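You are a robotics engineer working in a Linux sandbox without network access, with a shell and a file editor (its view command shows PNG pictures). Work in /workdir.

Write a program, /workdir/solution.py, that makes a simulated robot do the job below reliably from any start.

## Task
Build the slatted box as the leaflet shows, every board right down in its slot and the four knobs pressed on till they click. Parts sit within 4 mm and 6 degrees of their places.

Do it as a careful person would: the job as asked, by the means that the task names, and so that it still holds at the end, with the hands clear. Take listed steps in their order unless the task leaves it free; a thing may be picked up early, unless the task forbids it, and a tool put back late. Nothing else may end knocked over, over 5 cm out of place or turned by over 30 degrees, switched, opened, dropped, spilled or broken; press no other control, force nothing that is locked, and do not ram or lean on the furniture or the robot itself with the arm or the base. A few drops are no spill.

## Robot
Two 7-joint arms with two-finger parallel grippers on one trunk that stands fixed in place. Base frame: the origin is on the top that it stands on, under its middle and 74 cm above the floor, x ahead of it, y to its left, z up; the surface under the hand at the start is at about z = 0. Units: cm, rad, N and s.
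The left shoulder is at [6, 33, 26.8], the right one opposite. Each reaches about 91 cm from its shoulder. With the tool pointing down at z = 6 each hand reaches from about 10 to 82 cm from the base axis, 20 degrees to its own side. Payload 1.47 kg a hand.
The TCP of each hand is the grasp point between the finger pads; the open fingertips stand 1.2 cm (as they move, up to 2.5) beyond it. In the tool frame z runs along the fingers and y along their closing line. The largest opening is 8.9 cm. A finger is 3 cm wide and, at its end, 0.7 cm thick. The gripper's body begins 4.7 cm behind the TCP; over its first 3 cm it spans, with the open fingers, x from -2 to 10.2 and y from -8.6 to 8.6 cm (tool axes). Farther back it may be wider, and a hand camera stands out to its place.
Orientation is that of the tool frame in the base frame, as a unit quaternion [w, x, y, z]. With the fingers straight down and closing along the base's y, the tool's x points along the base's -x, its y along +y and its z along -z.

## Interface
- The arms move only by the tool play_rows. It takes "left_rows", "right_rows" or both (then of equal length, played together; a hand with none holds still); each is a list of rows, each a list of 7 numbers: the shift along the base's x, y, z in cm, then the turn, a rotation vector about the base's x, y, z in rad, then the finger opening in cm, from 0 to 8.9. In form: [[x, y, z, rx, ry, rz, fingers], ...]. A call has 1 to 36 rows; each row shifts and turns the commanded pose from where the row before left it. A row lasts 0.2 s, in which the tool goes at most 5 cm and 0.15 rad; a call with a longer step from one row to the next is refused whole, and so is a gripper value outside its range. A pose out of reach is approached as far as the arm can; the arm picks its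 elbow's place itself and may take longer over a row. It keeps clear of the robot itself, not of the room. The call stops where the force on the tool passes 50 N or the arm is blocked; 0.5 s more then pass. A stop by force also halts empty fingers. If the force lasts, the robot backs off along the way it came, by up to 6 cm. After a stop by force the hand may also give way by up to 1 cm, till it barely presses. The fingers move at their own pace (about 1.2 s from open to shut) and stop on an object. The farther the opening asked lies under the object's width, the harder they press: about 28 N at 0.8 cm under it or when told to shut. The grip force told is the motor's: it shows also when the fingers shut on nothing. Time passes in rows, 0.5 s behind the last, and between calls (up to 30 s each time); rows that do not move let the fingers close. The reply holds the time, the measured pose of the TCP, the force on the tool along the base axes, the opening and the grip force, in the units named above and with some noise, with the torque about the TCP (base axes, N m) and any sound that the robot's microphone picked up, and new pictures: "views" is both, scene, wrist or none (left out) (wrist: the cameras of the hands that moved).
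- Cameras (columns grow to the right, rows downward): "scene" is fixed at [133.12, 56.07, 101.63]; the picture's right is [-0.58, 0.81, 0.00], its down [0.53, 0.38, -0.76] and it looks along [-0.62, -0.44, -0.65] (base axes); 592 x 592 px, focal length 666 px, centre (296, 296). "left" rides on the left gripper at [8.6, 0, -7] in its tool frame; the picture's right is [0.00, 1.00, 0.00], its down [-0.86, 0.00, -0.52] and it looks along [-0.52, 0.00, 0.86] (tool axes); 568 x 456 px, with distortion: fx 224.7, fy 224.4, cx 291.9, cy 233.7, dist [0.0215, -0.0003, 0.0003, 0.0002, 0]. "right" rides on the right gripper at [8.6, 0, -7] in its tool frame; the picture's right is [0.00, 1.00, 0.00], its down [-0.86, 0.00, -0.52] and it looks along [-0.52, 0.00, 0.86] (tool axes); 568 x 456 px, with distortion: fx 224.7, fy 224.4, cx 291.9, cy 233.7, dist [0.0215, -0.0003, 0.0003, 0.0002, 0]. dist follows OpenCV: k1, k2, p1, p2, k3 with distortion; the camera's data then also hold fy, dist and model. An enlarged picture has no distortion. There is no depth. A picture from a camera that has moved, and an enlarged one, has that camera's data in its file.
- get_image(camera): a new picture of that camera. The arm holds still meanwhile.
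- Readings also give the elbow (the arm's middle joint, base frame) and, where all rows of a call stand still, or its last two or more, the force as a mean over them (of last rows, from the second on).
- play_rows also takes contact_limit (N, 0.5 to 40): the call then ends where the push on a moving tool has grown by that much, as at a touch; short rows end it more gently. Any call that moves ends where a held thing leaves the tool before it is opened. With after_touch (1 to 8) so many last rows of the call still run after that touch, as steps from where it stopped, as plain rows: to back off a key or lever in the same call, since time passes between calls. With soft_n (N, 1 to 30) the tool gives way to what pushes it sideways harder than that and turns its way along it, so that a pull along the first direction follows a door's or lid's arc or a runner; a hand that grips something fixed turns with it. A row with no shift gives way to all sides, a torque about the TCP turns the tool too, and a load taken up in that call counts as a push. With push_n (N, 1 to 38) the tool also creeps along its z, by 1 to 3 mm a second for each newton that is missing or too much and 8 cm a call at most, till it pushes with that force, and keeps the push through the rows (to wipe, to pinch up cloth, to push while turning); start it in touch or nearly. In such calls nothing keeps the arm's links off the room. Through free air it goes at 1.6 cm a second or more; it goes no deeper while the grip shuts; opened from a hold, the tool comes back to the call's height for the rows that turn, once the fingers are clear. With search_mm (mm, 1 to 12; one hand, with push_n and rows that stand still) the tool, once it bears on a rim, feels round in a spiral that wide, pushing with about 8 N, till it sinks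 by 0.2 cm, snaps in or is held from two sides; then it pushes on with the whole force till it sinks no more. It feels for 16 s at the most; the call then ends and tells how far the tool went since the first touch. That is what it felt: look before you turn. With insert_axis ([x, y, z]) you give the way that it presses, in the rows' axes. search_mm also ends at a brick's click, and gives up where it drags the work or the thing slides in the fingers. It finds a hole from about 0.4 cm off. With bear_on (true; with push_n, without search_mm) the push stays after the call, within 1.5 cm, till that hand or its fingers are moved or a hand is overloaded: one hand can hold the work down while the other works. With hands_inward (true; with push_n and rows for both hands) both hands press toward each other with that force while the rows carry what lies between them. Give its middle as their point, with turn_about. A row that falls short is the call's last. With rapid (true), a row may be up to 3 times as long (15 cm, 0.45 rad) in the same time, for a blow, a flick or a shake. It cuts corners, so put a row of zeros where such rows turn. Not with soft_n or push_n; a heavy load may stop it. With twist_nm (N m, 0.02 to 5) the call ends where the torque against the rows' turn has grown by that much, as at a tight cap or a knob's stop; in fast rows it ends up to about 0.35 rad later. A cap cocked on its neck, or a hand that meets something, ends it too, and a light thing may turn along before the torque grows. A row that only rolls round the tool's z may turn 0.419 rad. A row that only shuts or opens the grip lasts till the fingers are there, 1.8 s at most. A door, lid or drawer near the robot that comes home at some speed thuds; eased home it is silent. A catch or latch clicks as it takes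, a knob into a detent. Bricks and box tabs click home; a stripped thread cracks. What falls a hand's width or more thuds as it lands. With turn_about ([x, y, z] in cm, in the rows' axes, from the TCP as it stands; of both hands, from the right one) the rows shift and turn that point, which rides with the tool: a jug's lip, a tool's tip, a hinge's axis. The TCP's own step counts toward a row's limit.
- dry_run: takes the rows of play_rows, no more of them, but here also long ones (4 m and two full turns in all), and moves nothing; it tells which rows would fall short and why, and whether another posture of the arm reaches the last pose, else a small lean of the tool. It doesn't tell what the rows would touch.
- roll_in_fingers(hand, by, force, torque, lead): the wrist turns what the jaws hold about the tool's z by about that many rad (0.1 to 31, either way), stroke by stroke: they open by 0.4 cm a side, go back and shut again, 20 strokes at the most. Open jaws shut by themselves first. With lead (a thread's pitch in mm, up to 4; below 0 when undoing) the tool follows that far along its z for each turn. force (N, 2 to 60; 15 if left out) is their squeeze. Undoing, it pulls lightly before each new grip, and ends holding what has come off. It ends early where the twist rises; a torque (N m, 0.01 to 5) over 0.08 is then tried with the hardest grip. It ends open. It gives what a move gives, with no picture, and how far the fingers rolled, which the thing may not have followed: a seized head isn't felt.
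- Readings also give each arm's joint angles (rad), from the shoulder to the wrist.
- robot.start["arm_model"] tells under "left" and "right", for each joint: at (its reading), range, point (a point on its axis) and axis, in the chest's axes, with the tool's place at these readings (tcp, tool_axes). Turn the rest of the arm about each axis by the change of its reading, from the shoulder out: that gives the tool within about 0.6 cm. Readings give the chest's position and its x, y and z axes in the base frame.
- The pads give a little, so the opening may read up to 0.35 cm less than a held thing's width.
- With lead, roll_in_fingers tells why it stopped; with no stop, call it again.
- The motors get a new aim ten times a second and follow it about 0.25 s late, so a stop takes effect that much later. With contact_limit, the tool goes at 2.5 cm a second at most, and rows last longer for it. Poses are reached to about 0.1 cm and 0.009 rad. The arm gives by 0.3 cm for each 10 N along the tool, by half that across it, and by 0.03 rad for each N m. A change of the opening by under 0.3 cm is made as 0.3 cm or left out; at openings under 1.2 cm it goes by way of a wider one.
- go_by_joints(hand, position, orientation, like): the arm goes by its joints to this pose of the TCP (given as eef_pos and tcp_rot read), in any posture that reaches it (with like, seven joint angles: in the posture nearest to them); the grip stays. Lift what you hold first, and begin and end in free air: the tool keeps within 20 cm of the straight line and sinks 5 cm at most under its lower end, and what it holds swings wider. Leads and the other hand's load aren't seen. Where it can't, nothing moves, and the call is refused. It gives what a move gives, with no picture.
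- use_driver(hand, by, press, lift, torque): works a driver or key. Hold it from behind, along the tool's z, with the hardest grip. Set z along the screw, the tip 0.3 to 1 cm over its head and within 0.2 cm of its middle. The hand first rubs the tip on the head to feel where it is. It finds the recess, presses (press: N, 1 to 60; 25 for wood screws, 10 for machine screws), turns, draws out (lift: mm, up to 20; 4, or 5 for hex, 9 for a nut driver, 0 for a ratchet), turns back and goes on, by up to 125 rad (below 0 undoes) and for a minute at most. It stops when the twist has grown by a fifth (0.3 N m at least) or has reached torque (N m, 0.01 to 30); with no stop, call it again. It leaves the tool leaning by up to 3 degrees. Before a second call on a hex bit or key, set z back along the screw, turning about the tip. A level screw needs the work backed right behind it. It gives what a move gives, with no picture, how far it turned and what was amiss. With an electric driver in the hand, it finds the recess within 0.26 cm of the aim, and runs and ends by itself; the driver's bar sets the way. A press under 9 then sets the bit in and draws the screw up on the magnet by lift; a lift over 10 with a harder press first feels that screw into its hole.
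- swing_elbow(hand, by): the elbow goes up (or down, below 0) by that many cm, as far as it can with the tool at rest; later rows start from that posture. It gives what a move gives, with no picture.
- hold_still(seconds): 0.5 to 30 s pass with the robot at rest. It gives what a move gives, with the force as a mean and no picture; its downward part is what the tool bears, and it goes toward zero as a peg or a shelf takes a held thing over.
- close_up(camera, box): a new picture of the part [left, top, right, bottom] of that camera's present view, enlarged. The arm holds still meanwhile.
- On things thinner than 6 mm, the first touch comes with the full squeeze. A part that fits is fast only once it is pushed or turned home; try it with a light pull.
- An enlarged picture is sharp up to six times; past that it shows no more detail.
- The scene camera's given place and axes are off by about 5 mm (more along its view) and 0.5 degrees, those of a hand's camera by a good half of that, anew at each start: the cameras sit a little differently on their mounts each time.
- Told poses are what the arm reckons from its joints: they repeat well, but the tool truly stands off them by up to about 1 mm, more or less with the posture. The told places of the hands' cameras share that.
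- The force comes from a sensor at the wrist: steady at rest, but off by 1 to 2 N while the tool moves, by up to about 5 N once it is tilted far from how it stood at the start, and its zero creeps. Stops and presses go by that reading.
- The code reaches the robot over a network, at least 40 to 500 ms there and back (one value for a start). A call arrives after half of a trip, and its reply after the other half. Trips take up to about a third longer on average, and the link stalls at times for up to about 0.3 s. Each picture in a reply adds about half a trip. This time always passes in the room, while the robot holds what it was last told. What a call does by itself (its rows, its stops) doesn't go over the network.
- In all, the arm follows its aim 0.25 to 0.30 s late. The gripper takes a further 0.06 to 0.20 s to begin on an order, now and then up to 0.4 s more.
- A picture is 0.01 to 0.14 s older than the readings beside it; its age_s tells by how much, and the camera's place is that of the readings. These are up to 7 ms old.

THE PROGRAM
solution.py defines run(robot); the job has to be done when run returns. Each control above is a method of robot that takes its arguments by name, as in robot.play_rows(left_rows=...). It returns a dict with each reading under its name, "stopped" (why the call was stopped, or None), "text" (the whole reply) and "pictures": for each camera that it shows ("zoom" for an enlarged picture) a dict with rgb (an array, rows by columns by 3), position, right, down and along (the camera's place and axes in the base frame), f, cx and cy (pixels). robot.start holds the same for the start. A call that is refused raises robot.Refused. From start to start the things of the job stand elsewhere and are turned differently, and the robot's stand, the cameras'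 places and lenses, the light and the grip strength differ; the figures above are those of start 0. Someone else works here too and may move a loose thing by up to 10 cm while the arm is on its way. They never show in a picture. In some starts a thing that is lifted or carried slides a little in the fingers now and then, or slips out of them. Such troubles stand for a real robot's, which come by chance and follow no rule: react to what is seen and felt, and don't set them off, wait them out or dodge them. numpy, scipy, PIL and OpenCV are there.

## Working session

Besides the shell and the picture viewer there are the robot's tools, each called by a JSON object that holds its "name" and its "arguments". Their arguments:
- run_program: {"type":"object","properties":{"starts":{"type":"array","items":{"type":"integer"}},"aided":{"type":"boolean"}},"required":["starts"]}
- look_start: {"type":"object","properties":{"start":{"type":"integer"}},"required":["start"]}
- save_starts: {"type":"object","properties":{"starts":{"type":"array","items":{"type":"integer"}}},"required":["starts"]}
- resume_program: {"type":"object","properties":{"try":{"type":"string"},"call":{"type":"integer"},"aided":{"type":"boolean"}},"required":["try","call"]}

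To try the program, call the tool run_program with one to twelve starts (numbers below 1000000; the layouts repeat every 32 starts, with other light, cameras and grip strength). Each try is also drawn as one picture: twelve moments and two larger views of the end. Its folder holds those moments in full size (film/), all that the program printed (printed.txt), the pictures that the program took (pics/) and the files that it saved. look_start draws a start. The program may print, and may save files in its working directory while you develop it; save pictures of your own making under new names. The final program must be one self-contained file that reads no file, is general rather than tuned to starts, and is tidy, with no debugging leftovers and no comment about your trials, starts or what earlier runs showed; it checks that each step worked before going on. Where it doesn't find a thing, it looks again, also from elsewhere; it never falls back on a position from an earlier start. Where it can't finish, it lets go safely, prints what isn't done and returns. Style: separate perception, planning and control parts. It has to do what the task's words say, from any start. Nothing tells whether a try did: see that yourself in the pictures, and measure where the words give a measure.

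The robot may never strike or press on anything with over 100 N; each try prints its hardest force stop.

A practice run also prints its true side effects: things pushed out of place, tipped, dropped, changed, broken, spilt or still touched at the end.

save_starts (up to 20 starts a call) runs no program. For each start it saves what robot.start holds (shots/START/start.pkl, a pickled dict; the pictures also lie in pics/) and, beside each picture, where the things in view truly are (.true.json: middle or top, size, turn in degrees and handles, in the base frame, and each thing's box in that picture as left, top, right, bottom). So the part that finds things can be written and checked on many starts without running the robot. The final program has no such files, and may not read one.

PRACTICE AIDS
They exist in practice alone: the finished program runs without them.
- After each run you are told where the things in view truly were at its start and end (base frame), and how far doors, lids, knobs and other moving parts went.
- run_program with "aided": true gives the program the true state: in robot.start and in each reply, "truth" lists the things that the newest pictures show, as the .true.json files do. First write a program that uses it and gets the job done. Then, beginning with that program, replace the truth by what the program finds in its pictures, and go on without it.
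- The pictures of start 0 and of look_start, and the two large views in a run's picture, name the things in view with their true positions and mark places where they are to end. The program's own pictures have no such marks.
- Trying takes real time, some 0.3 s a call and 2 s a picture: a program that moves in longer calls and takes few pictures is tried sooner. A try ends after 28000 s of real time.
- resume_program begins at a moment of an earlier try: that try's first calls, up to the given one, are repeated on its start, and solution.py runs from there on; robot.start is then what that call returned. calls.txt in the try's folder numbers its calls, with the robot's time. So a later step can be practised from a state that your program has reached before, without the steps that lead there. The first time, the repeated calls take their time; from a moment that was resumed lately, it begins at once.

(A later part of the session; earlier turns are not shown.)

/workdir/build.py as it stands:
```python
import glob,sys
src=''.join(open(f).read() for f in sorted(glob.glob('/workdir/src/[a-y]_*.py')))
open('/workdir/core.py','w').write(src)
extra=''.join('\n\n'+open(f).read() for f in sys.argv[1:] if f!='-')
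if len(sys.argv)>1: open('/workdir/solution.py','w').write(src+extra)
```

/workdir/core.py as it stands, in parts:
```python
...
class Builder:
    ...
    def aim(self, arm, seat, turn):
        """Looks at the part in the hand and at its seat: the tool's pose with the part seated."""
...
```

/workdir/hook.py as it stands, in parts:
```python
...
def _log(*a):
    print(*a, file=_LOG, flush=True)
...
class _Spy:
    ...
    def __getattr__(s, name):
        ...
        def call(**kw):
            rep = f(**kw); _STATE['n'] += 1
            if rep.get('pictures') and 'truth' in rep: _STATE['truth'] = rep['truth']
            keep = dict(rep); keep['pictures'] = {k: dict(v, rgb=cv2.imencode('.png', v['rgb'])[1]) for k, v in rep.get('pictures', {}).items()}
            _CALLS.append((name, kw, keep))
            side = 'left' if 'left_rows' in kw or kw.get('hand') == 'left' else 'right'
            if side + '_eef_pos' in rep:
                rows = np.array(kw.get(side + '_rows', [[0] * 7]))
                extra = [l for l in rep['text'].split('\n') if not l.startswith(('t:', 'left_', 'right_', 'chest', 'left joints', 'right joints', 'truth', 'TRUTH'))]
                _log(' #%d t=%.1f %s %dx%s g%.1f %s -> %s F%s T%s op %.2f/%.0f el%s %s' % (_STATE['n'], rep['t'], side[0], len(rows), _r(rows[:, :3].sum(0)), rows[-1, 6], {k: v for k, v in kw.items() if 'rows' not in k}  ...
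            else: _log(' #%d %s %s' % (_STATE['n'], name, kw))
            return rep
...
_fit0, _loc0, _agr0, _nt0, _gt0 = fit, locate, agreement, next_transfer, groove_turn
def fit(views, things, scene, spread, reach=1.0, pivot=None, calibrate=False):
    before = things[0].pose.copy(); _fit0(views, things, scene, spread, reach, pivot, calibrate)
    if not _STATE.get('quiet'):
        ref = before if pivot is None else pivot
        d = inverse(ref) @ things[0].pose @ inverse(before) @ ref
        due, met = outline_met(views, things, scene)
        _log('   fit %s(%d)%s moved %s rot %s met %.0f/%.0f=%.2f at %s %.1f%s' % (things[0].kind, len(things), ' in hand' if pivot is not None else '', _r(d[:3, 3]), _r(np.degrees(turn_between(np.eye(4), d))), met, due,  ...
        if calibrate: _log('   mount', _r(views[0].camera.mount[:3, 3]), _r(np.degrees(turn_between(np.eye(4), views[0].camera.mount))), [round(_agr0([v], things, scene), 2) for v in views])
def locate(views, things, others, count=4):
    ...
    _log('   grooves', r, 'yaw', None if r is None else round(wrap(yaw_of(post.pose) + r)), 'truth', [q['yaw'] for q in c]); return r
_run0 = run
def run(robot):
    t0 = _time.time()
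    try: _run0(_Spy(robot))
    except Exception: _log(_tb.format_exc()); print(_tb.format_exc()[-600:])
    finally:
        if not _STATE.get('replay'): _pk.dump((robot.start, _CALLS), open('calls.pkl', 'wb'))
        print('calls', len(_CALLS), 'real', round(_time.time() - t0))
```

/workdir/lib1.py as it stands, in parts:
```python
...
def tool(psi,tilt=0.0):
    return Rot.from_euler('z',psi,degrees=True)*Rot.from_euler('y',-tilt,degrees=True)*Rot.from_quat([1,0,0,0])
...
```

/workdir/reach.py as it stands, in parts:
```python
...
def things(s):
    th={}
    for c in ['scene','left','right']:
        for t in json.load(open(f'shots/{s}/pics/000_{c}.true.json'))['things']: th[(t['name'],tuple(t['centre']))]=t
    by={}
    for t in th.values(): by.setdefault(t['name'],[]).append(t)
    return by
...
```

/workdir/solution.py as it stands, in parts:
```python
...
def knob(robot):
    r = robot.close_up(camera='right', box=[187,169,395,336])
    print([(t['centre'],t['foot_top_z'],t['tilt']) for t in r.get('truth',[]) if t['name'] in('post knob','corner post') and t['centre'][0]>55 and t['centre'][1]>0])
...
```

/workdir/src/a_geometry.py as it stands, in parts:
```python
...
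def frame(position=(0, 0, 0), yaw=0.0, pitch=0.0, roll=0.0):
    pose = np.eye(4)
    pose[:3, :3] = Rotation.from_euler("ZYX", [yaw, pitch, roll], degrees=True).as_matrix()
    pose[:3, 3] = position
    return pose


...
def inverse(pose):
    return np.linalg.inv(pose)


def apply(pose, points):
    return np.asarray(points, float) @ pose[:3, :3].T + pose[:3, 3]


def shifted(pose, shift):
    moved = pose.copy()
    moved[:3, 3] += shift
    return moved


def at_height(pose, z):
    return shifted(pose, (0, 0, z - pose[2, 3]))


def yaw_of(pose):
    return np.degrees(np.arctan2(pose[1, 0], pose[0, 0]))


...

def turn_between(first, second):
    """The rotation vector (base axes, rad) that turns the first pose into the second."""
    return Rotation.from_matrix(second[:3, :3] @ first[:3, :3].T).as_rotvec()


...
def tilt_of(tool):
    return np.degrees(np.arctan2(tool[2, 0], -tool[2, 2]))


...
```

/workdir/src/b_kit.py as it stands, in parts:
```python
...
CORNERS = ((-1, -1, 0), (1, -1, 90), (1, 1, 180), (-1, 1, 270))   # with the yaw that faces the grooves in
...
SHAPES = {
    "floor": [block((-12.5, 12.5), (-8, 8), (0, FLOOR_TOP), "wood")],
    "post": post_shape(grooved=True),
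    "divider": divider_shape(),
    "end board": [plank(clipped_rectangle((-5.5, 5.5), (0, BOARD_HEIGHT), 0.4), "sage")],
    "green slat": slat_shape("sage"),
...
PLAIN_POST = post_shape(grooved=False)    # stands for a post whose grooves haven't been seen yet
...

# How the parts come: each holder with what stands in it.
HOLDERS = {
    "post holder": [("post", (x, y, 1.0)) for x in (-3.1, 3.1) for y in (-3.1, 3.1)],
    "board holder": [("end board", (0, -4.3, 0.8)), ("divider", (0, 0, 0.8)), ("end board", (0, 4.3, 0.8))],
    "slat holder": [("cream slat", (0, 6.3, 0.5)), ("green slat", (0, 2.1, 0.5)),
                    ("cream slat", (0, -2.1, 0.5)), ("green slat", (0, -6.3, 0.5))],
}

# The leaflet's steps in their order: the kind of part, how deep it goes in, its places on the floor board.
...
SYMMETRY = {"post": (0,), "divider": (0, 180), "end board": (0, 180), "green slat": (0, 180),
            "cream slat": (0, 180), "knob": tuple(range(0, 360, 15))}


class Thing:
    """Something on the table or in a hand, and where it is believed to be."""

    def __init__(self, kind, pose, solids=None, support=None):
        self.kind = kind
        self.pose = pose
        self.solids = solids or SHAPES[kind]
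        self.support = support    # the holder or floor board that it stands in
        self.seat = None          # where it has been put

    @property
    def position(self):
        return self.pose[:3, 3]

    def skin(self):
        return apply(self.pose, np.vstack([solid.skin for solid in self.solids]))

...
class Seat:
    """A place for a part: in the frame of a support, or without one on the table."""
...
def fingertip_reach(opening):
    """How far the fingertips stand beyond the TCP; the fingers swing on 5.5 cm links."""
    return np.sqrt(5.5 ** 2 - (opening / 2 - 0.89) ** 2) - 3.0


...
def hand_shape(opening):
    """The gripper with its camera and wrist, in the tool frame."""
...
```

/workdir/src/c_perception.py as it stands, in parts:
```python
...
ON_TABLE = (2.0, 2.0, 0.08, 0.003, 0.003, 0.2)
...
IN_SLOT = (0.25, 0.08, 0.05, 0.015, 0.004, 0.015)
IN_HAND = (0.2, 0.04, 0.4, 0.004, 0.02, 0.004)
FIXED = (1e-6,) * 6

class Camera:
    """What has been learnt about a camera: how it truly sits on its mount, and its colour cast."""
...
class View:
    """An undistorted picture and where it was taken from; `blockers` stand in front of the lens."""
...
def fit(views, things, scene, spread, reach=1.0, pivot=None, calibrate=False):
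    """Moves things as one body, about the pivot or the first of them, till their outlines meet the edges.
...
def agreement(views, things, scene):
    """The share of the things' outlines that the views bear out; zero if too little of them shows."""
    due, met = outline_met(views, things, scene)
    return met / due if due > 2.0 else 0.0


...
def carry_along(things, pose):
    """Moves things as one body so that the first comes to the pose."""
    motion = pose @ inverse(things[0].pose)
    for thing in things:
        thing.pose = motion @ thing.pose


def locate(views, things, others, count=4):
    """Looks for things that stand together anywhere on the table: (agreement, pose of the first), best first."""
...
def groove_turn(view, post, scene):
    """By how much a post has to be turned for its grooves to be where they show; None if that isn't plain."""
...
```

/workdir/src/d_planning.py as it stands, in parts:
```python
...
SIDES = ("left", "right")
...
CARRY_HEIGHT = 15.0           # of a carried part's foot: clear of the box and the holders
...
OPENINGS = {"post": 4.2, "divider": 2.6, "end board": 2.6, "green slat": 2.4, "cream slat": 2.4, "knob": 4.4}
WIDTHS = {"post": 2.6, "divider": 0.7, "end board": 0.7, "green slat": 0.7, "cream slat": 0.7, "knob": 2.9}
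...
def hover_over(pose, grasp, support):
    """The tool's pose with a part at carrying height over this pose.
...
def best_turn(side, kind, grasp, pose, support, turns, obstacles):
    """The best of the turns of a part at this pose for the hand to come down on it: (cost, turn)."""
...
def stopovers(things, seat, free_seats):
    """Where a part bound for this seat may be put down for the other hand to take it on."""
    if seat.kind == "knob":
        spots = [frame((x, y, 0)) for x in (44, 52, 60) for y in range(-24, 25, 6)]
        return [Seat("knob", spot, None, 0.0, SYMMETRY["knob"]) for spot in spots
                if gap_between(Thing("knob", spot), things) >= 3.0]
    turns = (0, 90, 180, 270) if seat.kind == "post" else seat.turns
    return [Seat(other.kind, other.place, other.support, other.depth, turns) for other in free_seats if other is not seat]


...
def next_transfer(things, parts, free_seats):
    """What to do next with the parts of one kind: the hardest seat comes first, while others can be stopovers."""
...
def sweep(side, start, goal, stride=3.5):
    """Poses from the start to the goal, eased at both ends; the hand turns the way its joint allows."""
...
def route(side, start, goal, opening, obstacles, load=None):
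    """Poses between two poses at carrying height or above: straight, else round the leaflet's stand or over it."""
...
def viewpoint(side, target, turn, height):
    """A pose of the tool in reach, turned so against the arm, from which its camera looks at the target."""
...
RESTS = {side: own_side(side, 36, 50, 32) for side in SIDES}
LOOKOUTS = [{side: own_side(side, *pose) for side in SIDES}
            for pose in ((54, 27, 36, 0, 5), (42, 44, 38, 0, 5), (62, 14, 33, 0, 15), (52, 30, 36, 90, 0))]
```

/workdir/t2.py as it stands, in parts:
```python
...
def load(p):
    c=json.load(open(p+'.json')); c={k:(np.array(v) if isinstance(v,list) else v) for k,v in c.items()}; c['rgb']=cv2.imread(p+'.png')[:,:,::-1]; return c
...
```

{"name": "resume_program", "arguments": {"try": "008_start5", "call": 220, "aided": true}}

```text
start 5: the program ran to its end; ended at 551 s after 15 calls; force stops 0; side effects: none; picture: runs/011_start5/film.png
truly, at the start (base frame, cm): mortised floor board middle [50.1, -7.5, 0.9], turned 89.0 degrees; corner post middle [54.6, 25.3, 6.8], turned 170.0 degrees; corner post middle [55.6, 31.4, 6.8], turned 80.0 degrees; corner post middle [49.5, 32.4, 6.8], turned 170.0 degrees; corner post middle [48.4, 26.3, 6.8], turned -100.0 degrees; side slat middle [56.1, -39.6, 2.8], turned 93.0 degrees; side slat middle [64.5, -39.2, 2.8], turned 93.0 degrees; side slat middle [60.3, -39.4, 2.8], turned 93.0 degrees; side slat middle [51.9, -39.8, 2.8], turned 93.0 degrees; end board middle [44.5, 10.8, 5.4], turned 180.0 degrees; end board middle [44.6, 19.4, 5.4], turned 180.0 degrees; divider board middle [44.6, 15.1, 5.4], turned 180.0 degrees; post knob middle [31.9, -58.9, 1.2], turned 145.0 degrees; post knob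 middle [39.7, -39.3, 1.2], turned -156.0 degrees; post knob middle [23.1, -27.5, 1.2], turned -146.0 degrees; post knob middle [34.3, -25.9, 1.2], turned -9.0 degrees
truly, at the end (base frame, cm): mortised floor board middle [50.1, -7.5, 0.9], turned 89.0 degrees; corner post middle [56.4, 3.2, 6.4], turned 179.0 degrees; corner post middle [56.2, -18.3, 6.4], turned 89.0 degrees; corner post middle [43.8, -18.1, 6.4], turned -1.0 degrees; corner post middle [44.0, 3.3, 6.4], turned -91.0 degrees; side slat middle [56.6, -7.6, 4.1], turned -91.0 degrees; side slat middle [64.6, -39.7, 2.8], turned 93.0 degrees; side slat middle [43.6, -7.3, 4.1], turned -90.0 degrees; side slat middle [56.6, -7.7, 8.7], turned -90.0 degrees; end board middle [50.0, -18.4, 6.4], turned 179.0 degrees; end board middle [50.1, 3.5, 6.4], turned 179.0 degrees; divider board middle [50.1, -7.5, 5.2], turned 179.0 degrees; post knob middle [56.4, 3.2, 12.4], turned -141.0 degrees; post knob middle [39.7, -39.3, 1.2], turned -156.0 degrees; post knob middle [23.1, -27.5, 1.2], turned -146.0 degrees; post knob middle [34.3, -25.9, 1.2], turned -9.0 degrees
open 531.9 [56.34, 3.01, 13.99] [0.1, 1.0, 0.5] [-0.15, 0.02, 0.0] 4.37 [] []
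up 533.1 [56.3, 3.04, 16.97] [0.2, 0.8, 0.4] [-0.13, 0.02, 0.01] 4.37 [] []
shut 534.6 [56.31, 3.04, 16.96] [0.0, 0.9, 0.4] [-0.15, 0.0, 0.01] 0.0 [] []
touch 536.9 [56.39, 3.03, 16.06] [0.1, 0.9, 0.8] [-0.13, 0.01, 0.01] 0.0 [] ["stopped in row 8 (right hand): the force on the tool changed by as much as was asked; the commanded pose now lies on the row's line, as far along as the tool got"]
push14 538.7 [56.55, 3.21, 16.03] [-1.5, -0.8, 14.6] [-0.21, 0.09, 0.0] 0.0 [] []
[([56.5, 3.2, 6.4], [0.6, 12.2], 1), ([56.6, 3.3, 12.5], [11.3, 13.7], 1)]
push22 540.8 [56.65, 3.28, 15.98] [-2.4, -1.3, 21.9] [-0.27, 0.13, -0.02] 0.0 ['heard'] ['heard: snap']
[([56.6, 3.2, 6.4], [0.6, 12.2], 2), ([56.7, 3.3, 12.4], [11.2, 13.6], 2)]
push30 542.9 [56.77, 3.41, 15.97] [-3.0, -2.2, 30.3] [-0.29, 0.16, 0.02] 0.0 [] []
[([56.6, 3.3, 6.4], [0.6, 12.2], 2), ([56.8, 3.4, 12.4], [11.2, 13.6], 2)]
still 544.2 [56.76, 3.41, 15.97] [-3.2, -2.2, 30.3] [-0.27, 0.15, 0.02] 0.0 [] []
up 545.5 [56.32, 3.02, 16.55] [0.4, 0.9, -0.2] [-0.15, 0.07, 0.01] 0.0 [] []
[([56.4, 3.2, 6.4], [0.6, 12.1], 0), ([56.4, 3.2, 12.4], [11.2, 13.5], 0)]
far 547.7 [60.76, 7.55, 25.75] [0.1, 0.9, 0.5] [-0.15, 0.01, 0.01] 0.0 [] ['right hand out of reach, approached as far as the arm can: row 5 (row 5: the arm is stretched; short by 2.2 cm and 0.0 rad)', 'the right upper arm leant on something, up to 17 N']
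back 551.1 [36.82, -16.46, 25.61] [0.3, 0.9, 0.4] [-0.14, 0.05, 0.01] 0.0 [] ['the right upper arm leant on something, up to 16 N']
```

```bash
cd /workdir && sed 's/stopped in row \([0-9]*\) ([a-z ]*): the force on the tool changed.*/TOUCH \1/; s/ el\[[^]]*\]//; s/ T\[[^]]*\]//' runs/008_start5/log.txt | sed -n 22,62p | cut -c1-190; grep -c leant runs/008_start5/log.txt; grep -c heard runs/008_start5/log.txt
```

```text
 #14 close_up {'camera': 'left', 'box': [140, 102, 435, 338]}
 #15 t=44.9 l 14x[2.67, 0.27, -0.01] g8.9  -> [51.59, -8.89, 20.93] F[0.2, -0.1, 0.2] op 8.88/0 
 #16 close_up {'camera': 'left', 'box': [153, 107, 438, 336]}
 #17 t=48.6 l 14x[0.01, 2.79, 0.07] g8.9  -> [51.68, -6.12, 21.12] F[0.1, 0.1, 0.2] op 8.88/0 
 #18 close_up {'camera': 'left', 'box': [147, 107, 432, 336]}
   fit floor(1) moved [-0.02, 0.01, -0.0] rot [0.02, 0.02, -0.26] met 343/343=1.00 at [50.06, -7.51, 0.13] 89.1 ERR(own axes) [-0.01, 0.04, 0.13] yaw 0.1 tilt 0/0.1
   mount [0.02, 0.44, -0.3] [-0.22, -0.2, -0.06] [np.float64(1.0), np.float64(1.0), np.float64(1.0)]
PLAN left post [55.1, 25.0, 1.0] -> [56.1, -18.3, 0.8] tilt 20 grasp [0.0, 0.0, 9.4] cost 4.3
 #19 t=57.6 l 21x[3.38, 31.18, 3.28] g4.2  -> [55.03, 25.08, 24.28] F[0.6, -0.2, 0.3] op 4.15/0 
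 #20 close_up {'camera': 'left', 'box': [251, 208, 394, 323]}
   fit post holder(5) moved [-0.58, 0.11, 0.16] rot [-0.06, -0.02, -0.01] met 77/81=0.94 at [51.99, 28.84, 0.16] -9.9
   fit post(1) moved [0.01, -0.02, 0.0] rot [-0.1, 0.01, -0.02] met 15/16=0.92 at [54.52, 25.24, 1.16] -9.9 ERR(own axes) [-0.07, -0.06, 0.11] yaw 0.1 tilt 0/0.2
   grooves None yaw None truth [-100.0]
   grooves None yaw None truth [170.0]
   grooves 180 yaw 170 truth [170.0]
   grooves 90 yaw 80 truth [80.0]
PLAN left post [55.6, 31.4, 1.2] -> [56.1, -18.3, 0.8] tilt 20 grasp [0.0, 0.0, 9.4] cost 3.5
 #21 t=64.2 l 15x[0.55, 6.29, 0.12] g4.2  -> [55.62, 31.3, 24.46] F[0.0, -0.2, 0.0] op 4.15/0 
 #22 close_up {'camera': 'left', 'box': [250, 208, 394, 324]}
   fit post holder(5) moved [-0.03, -0.02, 0.13] rot [-0.07, -0.07, 0.06] met 98/100=0.98 at [51.96, 28.83, 0.13] -9.8
   fit post(1) moved [-0.0, -0.02, 0.0] rot [-0.11, 0.03, 0.14] met 25/25=1.00 at [55.56, 31.35, 1.13] 80.3 ERR(own axes) [-0.05, 0.04, 0.08] yaw 0.3 tilt 0/0.2
   grooves None yaw None truth [-100.0]
   grooves 180 yaw 170 truth [170.0]
 #23 t=66.1 l 3x[-0.08, 0.07, -0.06] g4.2  -> [55.53, 31.52, 24.31] F[0.4, 0.0, 0.0] op 4.15/0 
 #24 t=72.4 l 28x[0.01, -0.15, -13.78] g4.2 {'contact_limit': 6} -> [55.47, 31.17, 10.63] F[0.3, 0.0, -0.1] op 4.15/0 
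 #25 t=73.2 l 1x[0.07, 0.2, -0.1] g4.2  -> [55.6, 31.32, 10.55] F[0.3, 0.1, 0.0] op 4.15/0 
 #26 t=74.7 l 1x[0.0, 0.0, 0.0] g0.0  -> [55.61, 31.32, 10.55] F[0.3, 0.1, 0.1] op 2.59/28 
 #27 t=77.8 l 12x[0.0, 0.0, 13.87] g0.0  -> [55.65, 31.37, 24.45] F[0.2, -0.2, -0.6] op 2.59/28 
 #28 t=82.1 l 17x[0.42, -49.67, -0.05] g0.0  -> [56.03, -18.23, 24.36] F[0.4, 0.2, -0.4] op 2.59/28 
 #29 close_up {'camera': 'left', 'box': [123, 204, 350, 386]}
   fit post(1) in hand moved [-0.11, 0.03, -0.05] rot [0.17, 0.13, 0.03] met 24/25=0.97 at [55.96, -18.24, 14.97] 89.2 ERR(own axes) [-0.05, 0.07, 0.12] yaw 0.2 tilt 0/0.3
   fit floor(1) moved [0.03, -0.03, 0.1] rot [-0.05, -0.03, 0.03] met 82/82=1.00 at [50.09, -7.48, 0.1] 89.1 ERR(own axes) [0.02, 0.01, 0.1] yaw 0.1 tilt 0/0.1
 #30 t=85.6 l 8x[0.21, -0.03, -10.57] g0.0  -> [56.23, -18.23, 13.91] F[0.1, 0.0, -0.5] op 2.59/28 
 #31 close_up {'camera': 'left', 'box': [46, 179, 350, 424]}
   fit post(1) in hand moved [-0.02, 0.0, -0.02] rot [-0.01, 0.11, -0.03] met 28/29=0.97 at [56.15, -18.23, 4.53] 89.1 ERR(own axes) [-0.04, 0.09, 0.18] yaw 0.1 tilt 0/0.4
   fit floor(1) moved [0.02, 0.06, 0.11] rot [-0.12, -0.08, -0.1] met 76/77=0.99 at [50.03, -7.46, 0.11] 89.0 ERR(own axes) [0.04, 0.07, 0.11] yaw -0.0 tilt 0/0.1
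 #32 t=88.4 l 4x[-0.06, -0.02, -1.92] g0.0  -> [56.21, -18.24, 11.87] F[0.1, 0.0, -0.7] op 2.59/28 
 #33 t=91.7 l 14x[0.0, 0.0, -2.8] g0.0 {'contact_limit': 7} -> [56.24, -18.25, 10.14] F[1.0, -0.6, 0.3] op 2.59/28 TOUCH 13
 #34 t=92.9 l 1x[0.0, 0.0, 0.0] g4.2  -> [56.25, -18.26, 10.14] F[0.0, -0.1, -0.1] op 4.20/0 
 #35 t=96.4 l 10x[0.0, 0.0, 14.29] g4.2  -> [56.17, -18.26, 24.45] F[0.0, 0.0, -0.3] op 4.20/0 
 #36 close_up {'camera': 'left', 'box': [123, 190, 314, 344]}
0
0
```

```bash
cd /workdir && cat > exp1.py <<'EOF'
import numpy as np
def show(tag, r):
    extra = [l for l in r['text'].split('\n') if not l.startswith(('t:', 'left_', 'right_', 'chest', 'truth', 'TRUTH', 'left joints'))]
    print(tag, r['t'], r['left_eef_pos'], r['left_wrist_force'], r['left_opening'], extra)
def look(robot):
    r = robot.close_up(camera='left', box=[46,179,350,424])
    print([(t['centre'],t['yaw'],t['tilt']) for t in r.get('truth',[]) if t['name'] in('mortised floor board','corner post') and t['centre'][1]<0])
def run(robot):
    Z=[0,0,0,0,0,0,0]
    for off in ((0.15,0.0),(0.25,0.15),(-0.1,-0.35)):
        robot.play_rows(left_rows=[[*off,0,0,0,0,0]])
        r=robot.play_rows(left_rows=[[0,0,-0.2,0,0,0,0]]*15, contact_limit=7); show('touch %s'%(off,), r); look(robot)
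        if r['left_eef_pos'][2]>10.6:
            r=robot.play_rows(left_rows=[Z]*3, push_n=8, search_mm=4, insert_axis=[0,0,-1]); show('search', r); look(robot)
        r=robot.play_rows(left_rows=[[0,0,0.6,0,0,0,0]]*5); show('up', r); look(robot)
        d=np.array([56.21,-18.24,11.87])-r['left_eef_pos']
        robot.play_rows(left_rows=[[*d,0,0,0,0]])
EOF
cp exp1.py solution.py
```

```text
(no output)
```

{"name": "resume_program", "arguments": {"try": "008_start5", "call": 32, "aided": true}}

```text
start 5: the program ran to its end; ended at 120 s after 20 calls; force stops 0; side effects: sc post1 is still touched; picture: runs/012_start5/film.png
truly, at the start (base frame, cm): mortised floor board middle [50.1, -7.5, 0.9], turned 89.0 degrees; corner post middle [54.6, 25.3, 6.8], turned 170.0 degrees; corner post middle [55.6, 31.4, 6.8], turned 80.0 degrees; corner post middle [49.5, 32.4, 6.8], turned 170.0 degrees; corner post middle [48.4, 26.3, 6.8], turned -100.0 degrees; side slat middle [56.1, -39.6, 2.8], turned 93.0 degrees; side slat middle [64.5, -39.2, 2.8], turned 93.0 degrees; side slat middle [60.3, -39.4, 2.8], turned 93.0 degrees; side slat middle [51.9, -39.8, 2.8], turned 93.0 degrees; end board middle [44.5, 10.8, 5.4], turned 180.0 degrees; end board middle [44.6, 19.4, 5.4], turned 180.0 degrees; divider board middle [44.6, 15.1, 5.4], turned 180.0 degrees; post knob middle [31.9, -58.9, 1.2], turned 145.0 degrees; post knob middle [39.7, -39.3, 1.2], turned -156.0 degrees; post knob middle [23.1, -27.5, 1.2], turned -146.0 degrees; post knob middle [34.3, -25.9, 1.2], turned -9.0 degrees
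truly, at the end (base frame, cm): mortised floor board middle [50.3, -7.6, 0.9], turned 88.0 degrees; corner post middle [54.6, 25.3, 6.8], turned 170.0 degrees; corner post middle [56.0, -18.2, 8.3], turned 89.0 degrees; corner post middle [49.5, 32.4, 6.8], turned 170.0 degrees; corner post middle [48.4, 26.3, 6.8], turned -100.0 degrees; side slat middle [56.1, -39.6, 2.8], turned 93.0 degrees; side slat middle [64.5, -39.2, 2.8], turned 93.0 degrees; side slat middle [60.3, -39.4, 2.8], turned 93.0 degrees; side slat middle [51.9, -39.8, 2.8], turned 93.0 degrees; end board middle [44.5, 10.8, 5.4], turned 180.0 degrees; end board middle [44.6, 19.4, 5.4], turned 180.0 degrees; divider board middle [44.6, 15.1, 5.4], turned 180.0 degrees; post knob middle [31.9, -58.9, 1.2], turned 145.0 degrees; post knob middle [39.7, -39.3, 1.2], turned -156.0 degrees; post knob middle [23.1, -27.5, 1.2], turned -146.0 degrees; post knob middle [34.3, -25.9, 1.2], turned -9.0 degrees
touch (0.15, 0.0) 92.5 [56.34, -18.26, 10.14] [-0.1, 0.0, 0.2] 2.59 ["stopped in row 13 (left hand): the force on the tool changed by as much as was asked; the commanded pose now lies on the row's line, as far along as the tool got"]
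[([50.1, -7.5, 0.9], 89.0, 0), ([56.3, -18.2, 6.4], 89.0, 1)]
up 94.3 [56.34, -18.21, 13.14] [0.0, 0.0, -0.7] 2.59 []
[([50.1, -7.5, 0.9], 89.0, 0), ([56.3, -18.2, 9.4], 89.0, 1)]
touch (0.25, 0.15) 99.5 [56.45, -18.19, 10.16] [-0.6, -0.7, 0.4] 2.59 ["stopped in row 13 (left hand): the force on the tool changed by as much as was asked; the commanded pose now lies on the row's line, as far along as the tool got"]
[([50.1, -7.5, 0.9], 89.0, 0), ([56.3, -18.2, 6.4], 89.0, 1)]
up 101.3 [56.47, -18.14, 13.18] [0.0, 0.1, -0.4] 2.59 []
[([50.1, -7.4, 0.9], 90.0, 0), ([56.4, -18.1, 9.4], 89.0, 1)]
touch (-0.1, -0.35) 105.4 [56.15, -18.58, 11.34] [0.1, -0.1, 0.6] 2.59 ["stopped in row 7 (left hand): the force on the tool changed by as much as was asked; the commanded pose now lies on the row's line, as far along as the tool got"]
[([50.1, -7.4, 0.9], 90.0, 0), ([56.1, -18.6, 7.6], 89.0, 1)]
search 116.6 [55.72, -19.38, 11.17] [2.2, -1.0, 5.3] 2.59 ['the left tool went since the first touch: [-0.43, -0.81, -0.16]']
[([50.3, -7.6, 0.9], 88.0, 0), ([55.5, -19.4, 7.6], 89.0, 7)]
up 118.5 [55.51, -19.22, 13.52] [0.0, 0.0, -0.5] 2.59 []
[([50.3, -7.6, 0.9], 88.0, 0), ([55.3, -19.2, 9.9], 89.0, 7)]
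```

```bash
cd /workdir && python - <<'EOF'
import re
p='src/b_kit.py'; s=open(p).read()
s=s.replace('''# How the parts come: each holder with what stands in it.
HOLDERS = {
    "post holder": [("post", (x, y, 1.0)) for x in (-3.1, 3.1) for y in (-3.1, 3.1)],
    "board holder": [("end board", (0, -4.3, 0.8)), ("divider", (0, 0, 0.8)), ("end board", (0, 4.3, 0.8))],
    "slat holder": [("cream slat", (0, 6.3, 0.5)), ("green slat", (0, 2.1, 0.5)),
                    ("cream slat", (0, -2.1, 0.5)), ("green slat", (0, -6.3, 0.5))],
}
''','''# How the parts come: for each holder the depth of its slots and what stands in them.
HOLDERS = {
    "post holder": (1.2, [("post", (x, y, 1.0)) for x in (-3.1, 3.1) for y in (-3.1, 3.1)]),
    "board holder": (1.6, [("end board", (0, -4.3, 0.8)), ("divider", (0, 0, 0.8)), ("end board", (0, 4.3, 0.8))]),
    "slat holder": (1.9, [("cream slat", (0, 6.3, 0.5)), ("green slat", (0, 2.1, 0.5)),
                          ("cream slat", (0, -2.1, 0.5)), ("green slat", (0, -6.3, 0.5))]),
}
''')
s=s.replace('''"cream slat": (0, 180), "knob": tuple(range(0, 360, 15))}
''','''"cream slat": (0, 180), "knob": tuple(range(0, 360, 15))}
FITTING_TURNS = {**SYMMETRY, "post": (0, 90, 180, 270)}     # with which it goes into a slot at all
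''')
s=s.replace('''    def __init__(self, kind, pose, solids=None, support=None):
        self.kind = kind
        self.pose = pose
        self.solids = solids or SHAPES[kind]
        self.support = support    # the holder or floor board that it stands in
        self.seat = None          # where it has been put

    @property
    def position(self):
        return self.pose[:3, 3]
''','''    def __init__(self, kind, pose, solids=None, seat=None):
        self.kind = kind
        self.pose = pose
        self.solids = solids or SHAPES[kind]
        self.seat = seat

    @property
    def position(self):
        return self.pose[:3, 3]

    @property
    def support(self):
        """The holder or floor board that it stands in, if any."""
        return self.seat and self.seat.support

    def corners(self):
        return apply(self.pose, np.vstack([solid.corners for solid in self.solids]))
''')
open(p,'w').write(s)

p='src/c_perception.py'; s=open(p).read()
s=s.replace('''IN_HAND = (0.2, 0.04, 0.4, 0.004, 0.02, 0.004)
''','''IN_HAND = (0.2, 0.04, 0.4, 0.004, 0.05, 0.004)
LET_GO = (0.2, 0.1, 0.5, 0.015, 0.015, 0.02)
FLAT = (2.0, 2.0, 0.02, 0.001, 0.001, 0.2)
''')
s+='''

def flattened(pose):
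    return frame((*pose[:2, 3], 0), yaw_of(pose))


class Scene:
    """All that is known to be on the table or in a hand."""

    def __init__(self):
        self.things = []

    def of_kind(self, kind):
        return [thing for thing in self.things if thing.kind == kind]

    def group(self, thing):
        """The things that stand or move together with this one, the lowest first."""
        base = thing.support or thing
        return [base, *(other for other in self.things if other.support is base)]

    def apart_from(self, things):
        return [thing for thing in self.things if thing not in things]

    def discover(self, views, kind):
        """Takes note of the floor board, the leaflet or a holder with its parts, if the views show it."""
        base = Thing(kind, frame())
        depth, slots = HOLDERS.get(kind, (0, ()))
        group = [base, *(Thing(part, frame(place), PLAIN_POST if part == "post" else None,
                               Seat(part, frame(place), base, depth, FITTING_TURNS[part])) for part, place in slots)]
        share, pose = locate(views, group, self.things)[0]
        if share > 0.55:
            carry_along(group, pose)
            self.things += group

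    def discover_knobs(self, views):
        """Takes note of the knobs on the table that weren't known."""
        for share, pose in locate(views, [Thing("knob", frame())], self.things, count=10):
            if share > 0.7 and all(np.linalg.norm((pose - knob.pose)[:3, 3]) > 2 for knob in self.of_kind("knob")):
                self.things.append(Thing("knob", flattened(pose)))

    def track(self, views, thing, reach=1.2):
        """Brings the pose of a thing and its group up to date; False if it isn't about where it was."""
        group = self.group(thing)
        before = group[0].pose
        carry_along(group, flattened(before))
        fit(views, group, self.things, ON_TABLE, reach)
        if agreement(views, group, self.things) > 0.65:
            return True
        carry_along(group, before)
        return False

    def relocate(self, views, thing):
        """Finds a thing and its group that have been moved; False if the views don't show them."""
        group = self.group(thing)
        poses = [pose for share, pose in locate(views, group, self.apart_from(group), count=6) if share > 0.65]
        if poses:
            alike = [pose for pose in poses if np.linalg.norm((pose - poses[0])[:2, 3]) < 0.7]
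            carry_along(group, min(alike, key=lambda pose: abs(yaw_of(inverse(group[0].pose) @ pose))))
        return bool(poses)

    def calibrate(self, views, floor):
        """Learns from views of the floor board how their camera sits on its mount; False if they disagree."""
        camera, before = views[0].camera, floor.pose
        floor.pose = flattened(before)
        fit(views, [floor], self.things, FLAT, reach=2.0, calibrate=True)
        if all(agreement([view], [floor], self.things) > 0.8 for view in views):
            return True
        camera.mount, floor.pose = np.eye(4), before
        return False

    def read_grooves(self, view):
        for post in self.things:
            if post.solids is PLAIN_POST:
                turn = groove_turn(view, post, self.things)
                if turn is not None:
                    post.pose, post.solids = post.pose @ frame(yaw=turn), SHAPES["post"]

    def misfit(self, views, part):
        """How far a part shows from where it is believed to be, at its worst corner; infinite if it isn't there."""
        believed, corners = part.pose, part.corners()
        fit(views, [part], self.things, LET_GO, reach=1.0)
        share, shifts = agreement(views, [part], self.things), part.corners() - corners
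        part.pose = believed
        return np.linalg.norm(shifts, axis=1).max() if share > 0.55 else np.inf
'''
open(p,'w').write(s)

p='src/d_planning.py'; s=open(p).read()
s=s.replace('''    turns = (0, 90, 180, 270) if seat.kind == "post" else seat.turns
    return [Seat(other.kind, other.place, other.support, other.depth, turns) for other in free_seats if other is not seat]
''','''    return [Seat(other.kind, other.place, other.support, other.depth, FITTING_TURNS[other.kind])
            for other in free_seats if other is not seat]
''')
open(p,'w').write(s)
EOF
cat > src/e_control.py <<'EOF'


# ======================================================================================================
# Control
# ======================================================================================================

ROWS_PER_CALL = 36


class Dropped(Exception):
    """A part has left the fingers."""


class Arm:
    """One arm with its hand and camera: the last readings, and the moves that it makes."""

    def __init__(self, robot, side):
        self.robot, self.side = robot, side
        self.camera = Camera()
        self.asked_opening = 8.9
        self.load = None          # the part in the fingers and its pose in the tool frame
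        self.take_in(robot.start)
        self.aim = self.tool      # the commanded pose, from which the next rows count
        self.lens = robot.start["pictures"][side]
        self.lens_in_tool = inverse(self.tool) @ View(self.camera, self.lens).told

    def take_in(self, reply):
        w, x, y, z = reply[f"{self.side}_tcp_rot"]
        self.tool = frame(reply[f"{self.side}_eef_pos"])
        self.tool[:3, :3] = Rotation.from_quat([x, y, z, w]).as_matrix()
        self.opening = reply[f"{self.side}_opening"]
        self.clicked = "snap" in str(reply.get("heard"))
        if self.load:
            self.load[0].pose = self.tool @ self.load[1]

    def send(self, steps, **options):
        """Plays rows of shifts and turns; tells why they were stopped, if they were."""
        rows = np.round([[*step, self.asked_opening] for step in steps], 5).tolist()
        reply = self.robot.play_rows(**{f"{self.side}_rows": rows}, **options)
        self.take_in(reply)
        return reply["stopped"]

    def play(self, poses, **options):
        """Takes the tool through the poses; tells why it stopped, if it did."""
        for first in range(0, len(poses), ROWS_PER_CALL):
            batch = poses[first:first + ROWS_PER_CALL]
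            stopped = self.send([step_between(*pair) for pair in zip([self.aim, *batch], batch)], **options)
            miss = step_between(batch[-1], self.tool)
            self.aim = self.tool if stopped or np.linalg.norm(miss) > 0.2 else stepped(batch[-1], 0.4 * miss)
            if self.load and ("left the tool" in str(stopped) or not self.holds(self.load[0].kind)):
                self.load = None
                raise Dropped
            if stopped:
                return stopped
        return None

    def glide(self, *goals, stride=2.0):
        stations = [self.aim, *goals]
        return self.play([pose for leg in zip(stations, goals) for pose in sweep(self.side, *leg, stride)])

    def rise(self, height, stride=2.0):
        return self.glide(shifted(self.aim, (0, 0, height)), stride=stride)

    def feel_along(self, shift, limit, stride=0.5):
        """Shifts the tool unless the push on it grows by the limit; True at such a touch."""
        count = int(np.linalg.norm(shift) / stride) + 1
        poses = [shifted(self.aim, np.multiply(shift, k / count)) for k in range(1, count + 1)]
        return bool(self.play(poses, contact_limit=limit))

    def settle(self, goal, points=((0, 0, 0),), tolerance=0.1):
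        """Takes out what is left of the error, sideways, of these points of the tool frame."""
        for _ in range(3):
            if np.linalg.norm((apply(goal, points) - apply(self.tool, points))[:, :2], axis=1).max() <= tolerance:
                break
            self.play([goal])

    def press(self, forces):
        """Presses down on what the tool touches with these forces in turn, till it clicks; True if it did.

        The arm gives sideways under the load, which is steered against.
        """
        start = self.tool
        for force in forces:
            drift = (self.tool - start)[:2, 3]
            self.send([(*(-drift / 4), 0, 0, 0, 0)] * 6, push_n=force, insert_axis=[0, 0, -1])
            clicked = self.clicked
            if clicked:
                break
        self.send([(0, 0, 1, 0, 0, 0)] * (2 + force // 10))
        self.aim = self.tool
        return clicked

    def grip(self, opening):
        self.asked_opening = opening
        self.play([self.aim])

    def holds(self, kind):
        return abs(self.opening - WIDTHS[kind]) < 0.3

    def look(self, things=()):
        """A picture, enlarged as far as it still takes in these things."""
        size = np.array(self.lens["rgb"].shape[1::-1])
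        low, high = np.zeros(2), size
        if things:
            local = apply(inverse(self.tool @ self.lens_in_tool), np.vstack([thing.skin() for thing in things]))
            local[:, 2] = np.maximum(local[:, 2], 1)
            slopes = np.vstack([(local[:, :2] + margin) / local[:, 2:] for margin in (-1.0, 1.0)])
            pixels = np.clip(self.lens["f"] * slopes + (self.lens["cx"], self.lens["cy"]), 0, size)
            half = size / 2 * max(np.max(np.ptp(pixels, axis=0) / size), 1 / 5)
            middle = np.clip((pixels.min(0) + pixels.max(0)) / 2, half, size - half)
            low, high = middle - half, middle + half
        reply = self.robot.close_up(camera=self.side, box=[int(round(value)) for value in (*low, *high)])
        hand = Thing("hand", self.tool, hand_shape(round(self.opening, 1)))
        return View(self.camera, reply["pictures"]["zoom"], [hand])
EOF
python - <<'EOF'
p='/workdir/src/a_geometry.py'; s=open(p).read()
s=s.replace('''def turn_between(first, second):
    """The rotation vector (base axes, rad) that turns the first pose into the second."""
    return Rotation.from_matrix(second[:3, :3] @ first[:3, :3].T).as_rotvec()
''','''def step_between(first, second):
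    """The shift and the turn (a rotation vector, rad), in the base's axes, from one pose to another."""
    return np.r_[(second - first)[:3, 3], Rotation.from_matrix(second[:3, :3] @ first[:3, :3].T).as_rotvec()]


def stepped(pose, step):
    moved = shifted(pose, step[:3])
    moved[:3, :3] = Rotation.from_rotvec(step[3:]).as_matrix() @ pose[:3, :3]
    return moved
''')
open(p,'w').write(s)
EOF
cat > src/f_job.py <<'EOF'


# ======================================================================================================
# The job
# ======================================================================================================

CLICK_FORCES = (12, 20, 26, 32, 38)
TOLERANCE = 0.45              # by which a part may show off its place and still count as seated


class Stuck(Exception):
    """The job can't go on."""


class Builder:
    def __init__(self, robot):
        self.arms = {side: Arm(robot, side) for side in SIDES}
        self.scene = Scene()
        self.floor = None
        self.seats = []
        self.clicked = []         # the knobs that have been heard to click

    # ---- moving

    def travel(self, arm, goal, alone=True):
        """Takes a hand to a pose at carrying height or above; with `alone` the other makes room first."""
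        for other in self.arms.values():
            if alone and other is not arm:
                self.travel(other, RESTS[other.side], alone=False)
        if np.abs(arm.tool - goal)[:3].max() > 0.2:
            stopped = arm.play(route(arm.side, arm.aim, goal, round(arm.opening, 1), self.scene.things, arm.load))
            if stopped:
                raise Stuck(stopped)

    # ---- looking round

    def overviews(self):
        """Pairs of pictures of the table, from one lookout after the other."""
        for lookout in LOOKOUTS:
            views = []
            for side, arm in self.arms.items():
                self.travel(arm, lookout[side], alone=False)
                views.append(arm.look())
            yield views

    def survey(self):
        """Finds the floor board, the holders with their parts, the leaflet and the knobs."""
        scene, missing = self.scene, ["floor", *HOLDERS, "leaflet"]
        for views in self.overviews():
            for kind in missing:
                scene.discover(views, kind)
            missing = [kind for kind in missing if not scene.of_kind(kind)]
            if not missing:
                scene.discover_knobs(views)
                return views
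        raise Stuck("not found: " + ", ".join(missing))

    def calibrate(self, arm):
        """Learns how a hand's camera sits on its mount, from views of the floor board from three sides."""
        for _ in range(3):
            views = []
            for turn in (-85, 0, 85):
                self.travel(arm, viewpoint(arm.side, self.floor.position, turn, 21))
                views.append(arm.look([self.floor]))
            if self.scene.calibrate(views, self.floor):
                return
            self.search(self.floor)
        raise Stuck("the floor board can't be made out clearly")

    def search(self, thing):
        """Looks all over the table for a thing, and its group, that isn't where it was."""
        if thing.kind == "knob" and not thing.support:
            return self.search_knobs()
        if not any(self.scene.relocate(views, thing) for views in self.overviews()):
            raise Stuck(f"lost sight of the {(thing.support or thing).kind}")

    def search_knobs(self):
        scene = self.scene
        scene.things = [thing for thing in scene.things if thing.kind != "knob" or thing.support]
        for views in self.overviews():
            scene.discover_knobs(views)
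            if len(scene.of_kind("knob")) >= len(CORNERS):
                break

    # ---- taking and putting

    def sight(self, arm, transfer):
        """Looks at a part from where it is to be taken; False if the plan has to be made anew."""
        part, scene = transfer.part, self.scene
        planned = part.pose = part.pose @ frame(yaw=transfer.pick_turn)
        self.travel(arm, hover_over(part.pose, transfer.grasp, part.support))
        view = arm.look(scene.group(part))
        if not scene.track([view], part):
            self.search(part)
            return False
        if part.support:
            fit([view], [part], scene.things, IN_SLOT, reach=0.7)
        scene.read_grooves(view)
        if part.solids is PLAIN_POST:
            self.travel(arm, viewpoint(arm.side, part.position, 0, 22))
            scene.read_grooves(arm.look([part]))
            return False
        if part.kind == "knob":
            part.pose = frame((*part.position[:2], 0), yaw_of(planned))
        return np.linalg.norm((part.pose - planned)[:3, 3]) < 1.5 and abs(yaw_of(inverse(planned) @ part.pose)) < 8

    def take(self, arm, part, grasp):
        """Comes down on a part, grips it and lifts it; False if the fingers didn't get it."""
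        hover, goal = hover_over(part.pose, grasp, part.support), part.pose @ grasp
        way_up = (hover - goal)[:3, 3]
        near = shifted(goal, 5.5 * way_up / way_up[2])
        arm.glide(hover, near)
        arm.settle(near, tolerance=0.15)
        if not arm.feel_along((goal - near)[:3, 3], 6):
            arm.settle(goal)
            arm.grip(0)
            if arm.holds(part.kind):
                arm.load, part.seat = (part, inverse(grasp)), None
                arm.glide(shifted(arm.aim, way_up), stride=1.5)
                return True
            arm.grip(OPENINGS[part.kind])
        arm.glide(hover)
        return False

    def take_aim(self, arm, seat, turn):
        """Looks at the part in the hand and at its seat: the tool's pose with the part seated.

        None if the seat isn't where it was.
        """
        part = arm.load[0]
        view = arm.look([part, seat.support or part])
        fit([view], [part], self.scene.things, IN_HAND, reach=1.0, pivot=arm.tool)
        arm.load = (part, inverse(arm.tool) @ part.pose)
        if seat.support and not self.scene.track([view], seat.support):
            return None
        return seat.pose @ frame(yaw=turn) @ inverse(arm.load[1])

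    def insert(self, arm, seat, goal):
        """Lowers the part in the hand into its seat; True if it is felt to stand at the bottom."""
        part = arm.load[0]
        above = shifted(goal, (0, 0, seat.depth + 0.7))
        arm.glide(above, stride=1.5)
        foot = part.corners()
        arm.settle(above, apply(inverse(arm.tool), foot[foot[:, 2] < foot[:, 2].min() + 0.5]))
        for limit in (7, 11):
            heights = [arm.aim[2, 3] - goal[2, 3]]
            while heights[-1] > -1.4:
                heights.append(heights[-1] - (0.5 if 1.0 < heights[-1] < seat.depth - 0.8 else 0.2))
            touched = arm.play([shifted(arm.aim, (0, 0, height - heights[0])) for height in heights[1:]],
                               contact_limit=limit)
            short = arm.tool[2, 3] - goal[2, 3]
            if short < 0.5 or short > seat.depth - 0.3:
                break
        return bool(touched) and short < 0.5

    def put(self, arm, seat, grasp):
        """Brings the part in the hand to a seat and lets it go there; False if it doesn't get in."""
        part = arm.load[0]
        for _ in range(5):
            cost, turn = best_turn(arm.side, part.kind, grasp, seat.pose, seat.support, seat.turns,
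                                   self.scene.apart_from([part]))
            if cost == np.inf:
                return False
            self.travel(arm, hover_over(seat.pose @ frame(yaw=turn), grasp, seat.support))
            goal = self.take_aim(arm, seat, turn)
            if goal is not None and seat.support and seat.pose[2, 3] + seat.depth < 5:
                arm.glide(shifted(goal, (0, 0, seat.depth + 2.5)))
                goal = self.take_aim(arm, seat, turn)
            if goal is not None and self.insert(arm, seat, goal):
                arm.load, part.pose, part.seat = None, seat.pose @ frame(yaw=turn), seat
                arm.grip(OPENINGS[part.kind])
                arm.rise(max(CARRY_HEIGHT - part.position[2], 4))
                return True
            arm.rise(CARRY_HEIGHT - part.position[2])
            if goal is None:
                self.search(seat.support)
        return False

    def press_down(self, arm, part, forces):
        """Presses on the middle of a part's top with the shut fingertips; True if it clicks."""
        back, top = arm.aim, (*part.position[:2], part.corners()[:, 2].max())
        tip = (-np.clip(tilt_of(back) / 12, -1.3, 1.3), 0, fingertip_reach(0))
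        above = shifted(back, top - apply(back, tip) + (0, 0, 1.2))
        arm.grip(0)
        arm.glide(above)
        arm.settle(above)
        clicked = arm.feel_along((0, 0, -2.4), 5, stride=0.25) and arm.press(forces)
        arm.glide(back)
        return clicked

    def confirm(self, arm, part):
        """Makes sure that a part that has just been put is right down in its place."""
        if part.kind == "knob" and part.support and self.press_down(arm, part, CLICK_FORCES):
            self.clicked.append(part)
        view = arm.look([part, part.support or part])
        self.scene.track([view], part)
        self.scene.misfit([view], part)

    def recover(self, arm, part, home):
        """Finds a part that has left the fingers."""
        part.pose, part.seat = home.pose, home
        arm.glide(at_height(arm.aim, max(arm.aim[2, 3], 26)))
        for turn in (-60, 60):
            self.travel(arm, viewpoint(arm.side, part.position, turn, 24))
            view = arm.look()
            self.scene.misfit([view], part)

    def carry_out(self, transfer):
        arm, part = self.arms[transfer.side], transfer.part
        arm.asked_opening = OPENINGS[part.kind]
        if not self.sight(arm, transfer):
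            return
        home = part.seat or Seat(part.kind, part.pose, None, 0.0, SYMMETRY[part.kind])
        try:
            if self.take(arm, part, transfer.grasp):
                if not any(self.put(arm, seat, transfer.grasp) for seat in (transfer.seat, home)):
                    raise Stuck(f"a {part.kind} goes neither into its place nor back")
                self.confirm(arm, part)
        except Dropped:
            self.recover(arm, part, home)

    # ---- the steps

    def free_seats(self, kind):
        return [seat for seat in self.seats
                if seat.kind == kind and all(thing.seat is not seat for thing in self.scene.things)]

    def do_step(self, kind):
        for _ in range(6 * len(self.free_seats(kind))):
            parts = [part for part in self.scene.of_kind(kind) if part.seat not in self.seats]
            transfer = next_transfer(self.scene.things, parts, self.free_seats(kind))
            if transfer:
                self.carry_out(transfer)
            elif kind == "knob" and not parts:
                self.search_knobs()
            else:
                raise Stuck(f"no way to bring a {kind} to its place")
            if not self.free_seats(kind):
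                return
        raise Stuck(f"too many attempts at a {kind}")

    def build(self):
        views = self.survey()
        self.floor = self.scene.of_kind("floor")[0]
        self.seats = [Seat(kind, place, self.floor, depth, SYMMETRY[kind])
                      for kind, depth, places in STEPS for place in places]
        for arm in reversed(self.arms.values()):
            self.calibrate(arm)
        for thing in self.scene.things:
            if thing is not self.floor and not thing.support:
                self.scene.track(views, thing)
        for kind, _, _ in STEPS:
            self.do_step(kind)
        arm, views = self.arms["right"], []
        for turn in (-60, 60):
            self.travel(arm, viewpoint(arm.side, self.floor.position + (0, 0, 6), turn, 26))
            views.append(arm.look(self.scene.group(self.floor)))
        self.scene.track(views, self.floor)
        for part in self.scene.group(self.floor)[1:]:
            self.scene.misfit(views, part)
        self.travel(arm, RESTS[arm.side])


def run(robot):
    try:
        Builder(robot).build()
    except Stuck as reason:
        print("Not done:", reason)
EOF
python - <<'EOF'
p='/workdir/hook.py'; s=open(p).read()
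s=s.replace("turn_between(np.eye(4), d)","step_between(np.eye(4), d)[3:]").replace("turn_between(np.eye(4), views[0].camera.mount)","step_between(np.eye(4), views[0].camera.mount)[3:]")
s=s.replace("[round(_agr0([v], things, scene), 2) for v in views]","[round(float(_agr0([v], things, scene)), 2) for v in views]")
s=s.replace("""' | '.join(extra)[:400]))
""","""' | '.join(extra)[:400].replace("the force on the tool changed by as much as was asked; the commanded pose now lies on the row's line, as far along as the tool got", 'TOUCH')))
                for l in extra:
                    if 'as much as was asked' not in l and l != 'heard: snap': _log('EVENT #%d t=%.0f %s %s' % (_STATE['n'], rep['t'], rep[side + '_eef_pos'], l[:150]))
""")
s=s.replace("_run0 = run","""def _wrap(cls, name, when=lambda r: True):
    f = getattr(cls, name)
    def g(self, *a, **k):
        r = f(self, *a, **k)
        if when(r): _log('%s #%d %s %s -> %s' % ('NOTE' if name == 'misfit' and r < 0.3 else 'EVENT', _STATE['n'], name, [getattr(x, 'kind', '') for x in a], r if r is None or isinstance(r, bool) else np.round(r, 2)))
        return r
    setattr(cls, name, g)
for _n in ('insert', 'put', 'take', 'press_down'): _wrap(Builder, _n, lambda r: not r)
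for _n in ('search', 'search_knobs', 'recover'): _wrap(Builder, _n)
for _n in ('track', 'calibrate'): _wrap(Scene, _n, lambda r: not r)
_wrap(Scene, 'misfit')
_run0 = run""")
s=s.replace("print('calls', len(_CALLS), 'real', round(_time.time() - t0))","print('calls', len(_CALLS), 'real', round(_time.time() - t0), 'cpu', round(_time.process_time()))")
open(p,'w').write(s)
EOF
python build.py hook.py && python -c "import solution" ; rm -f log.txt; grep -n turn_between src/*.py
```

```text
(no output)
```

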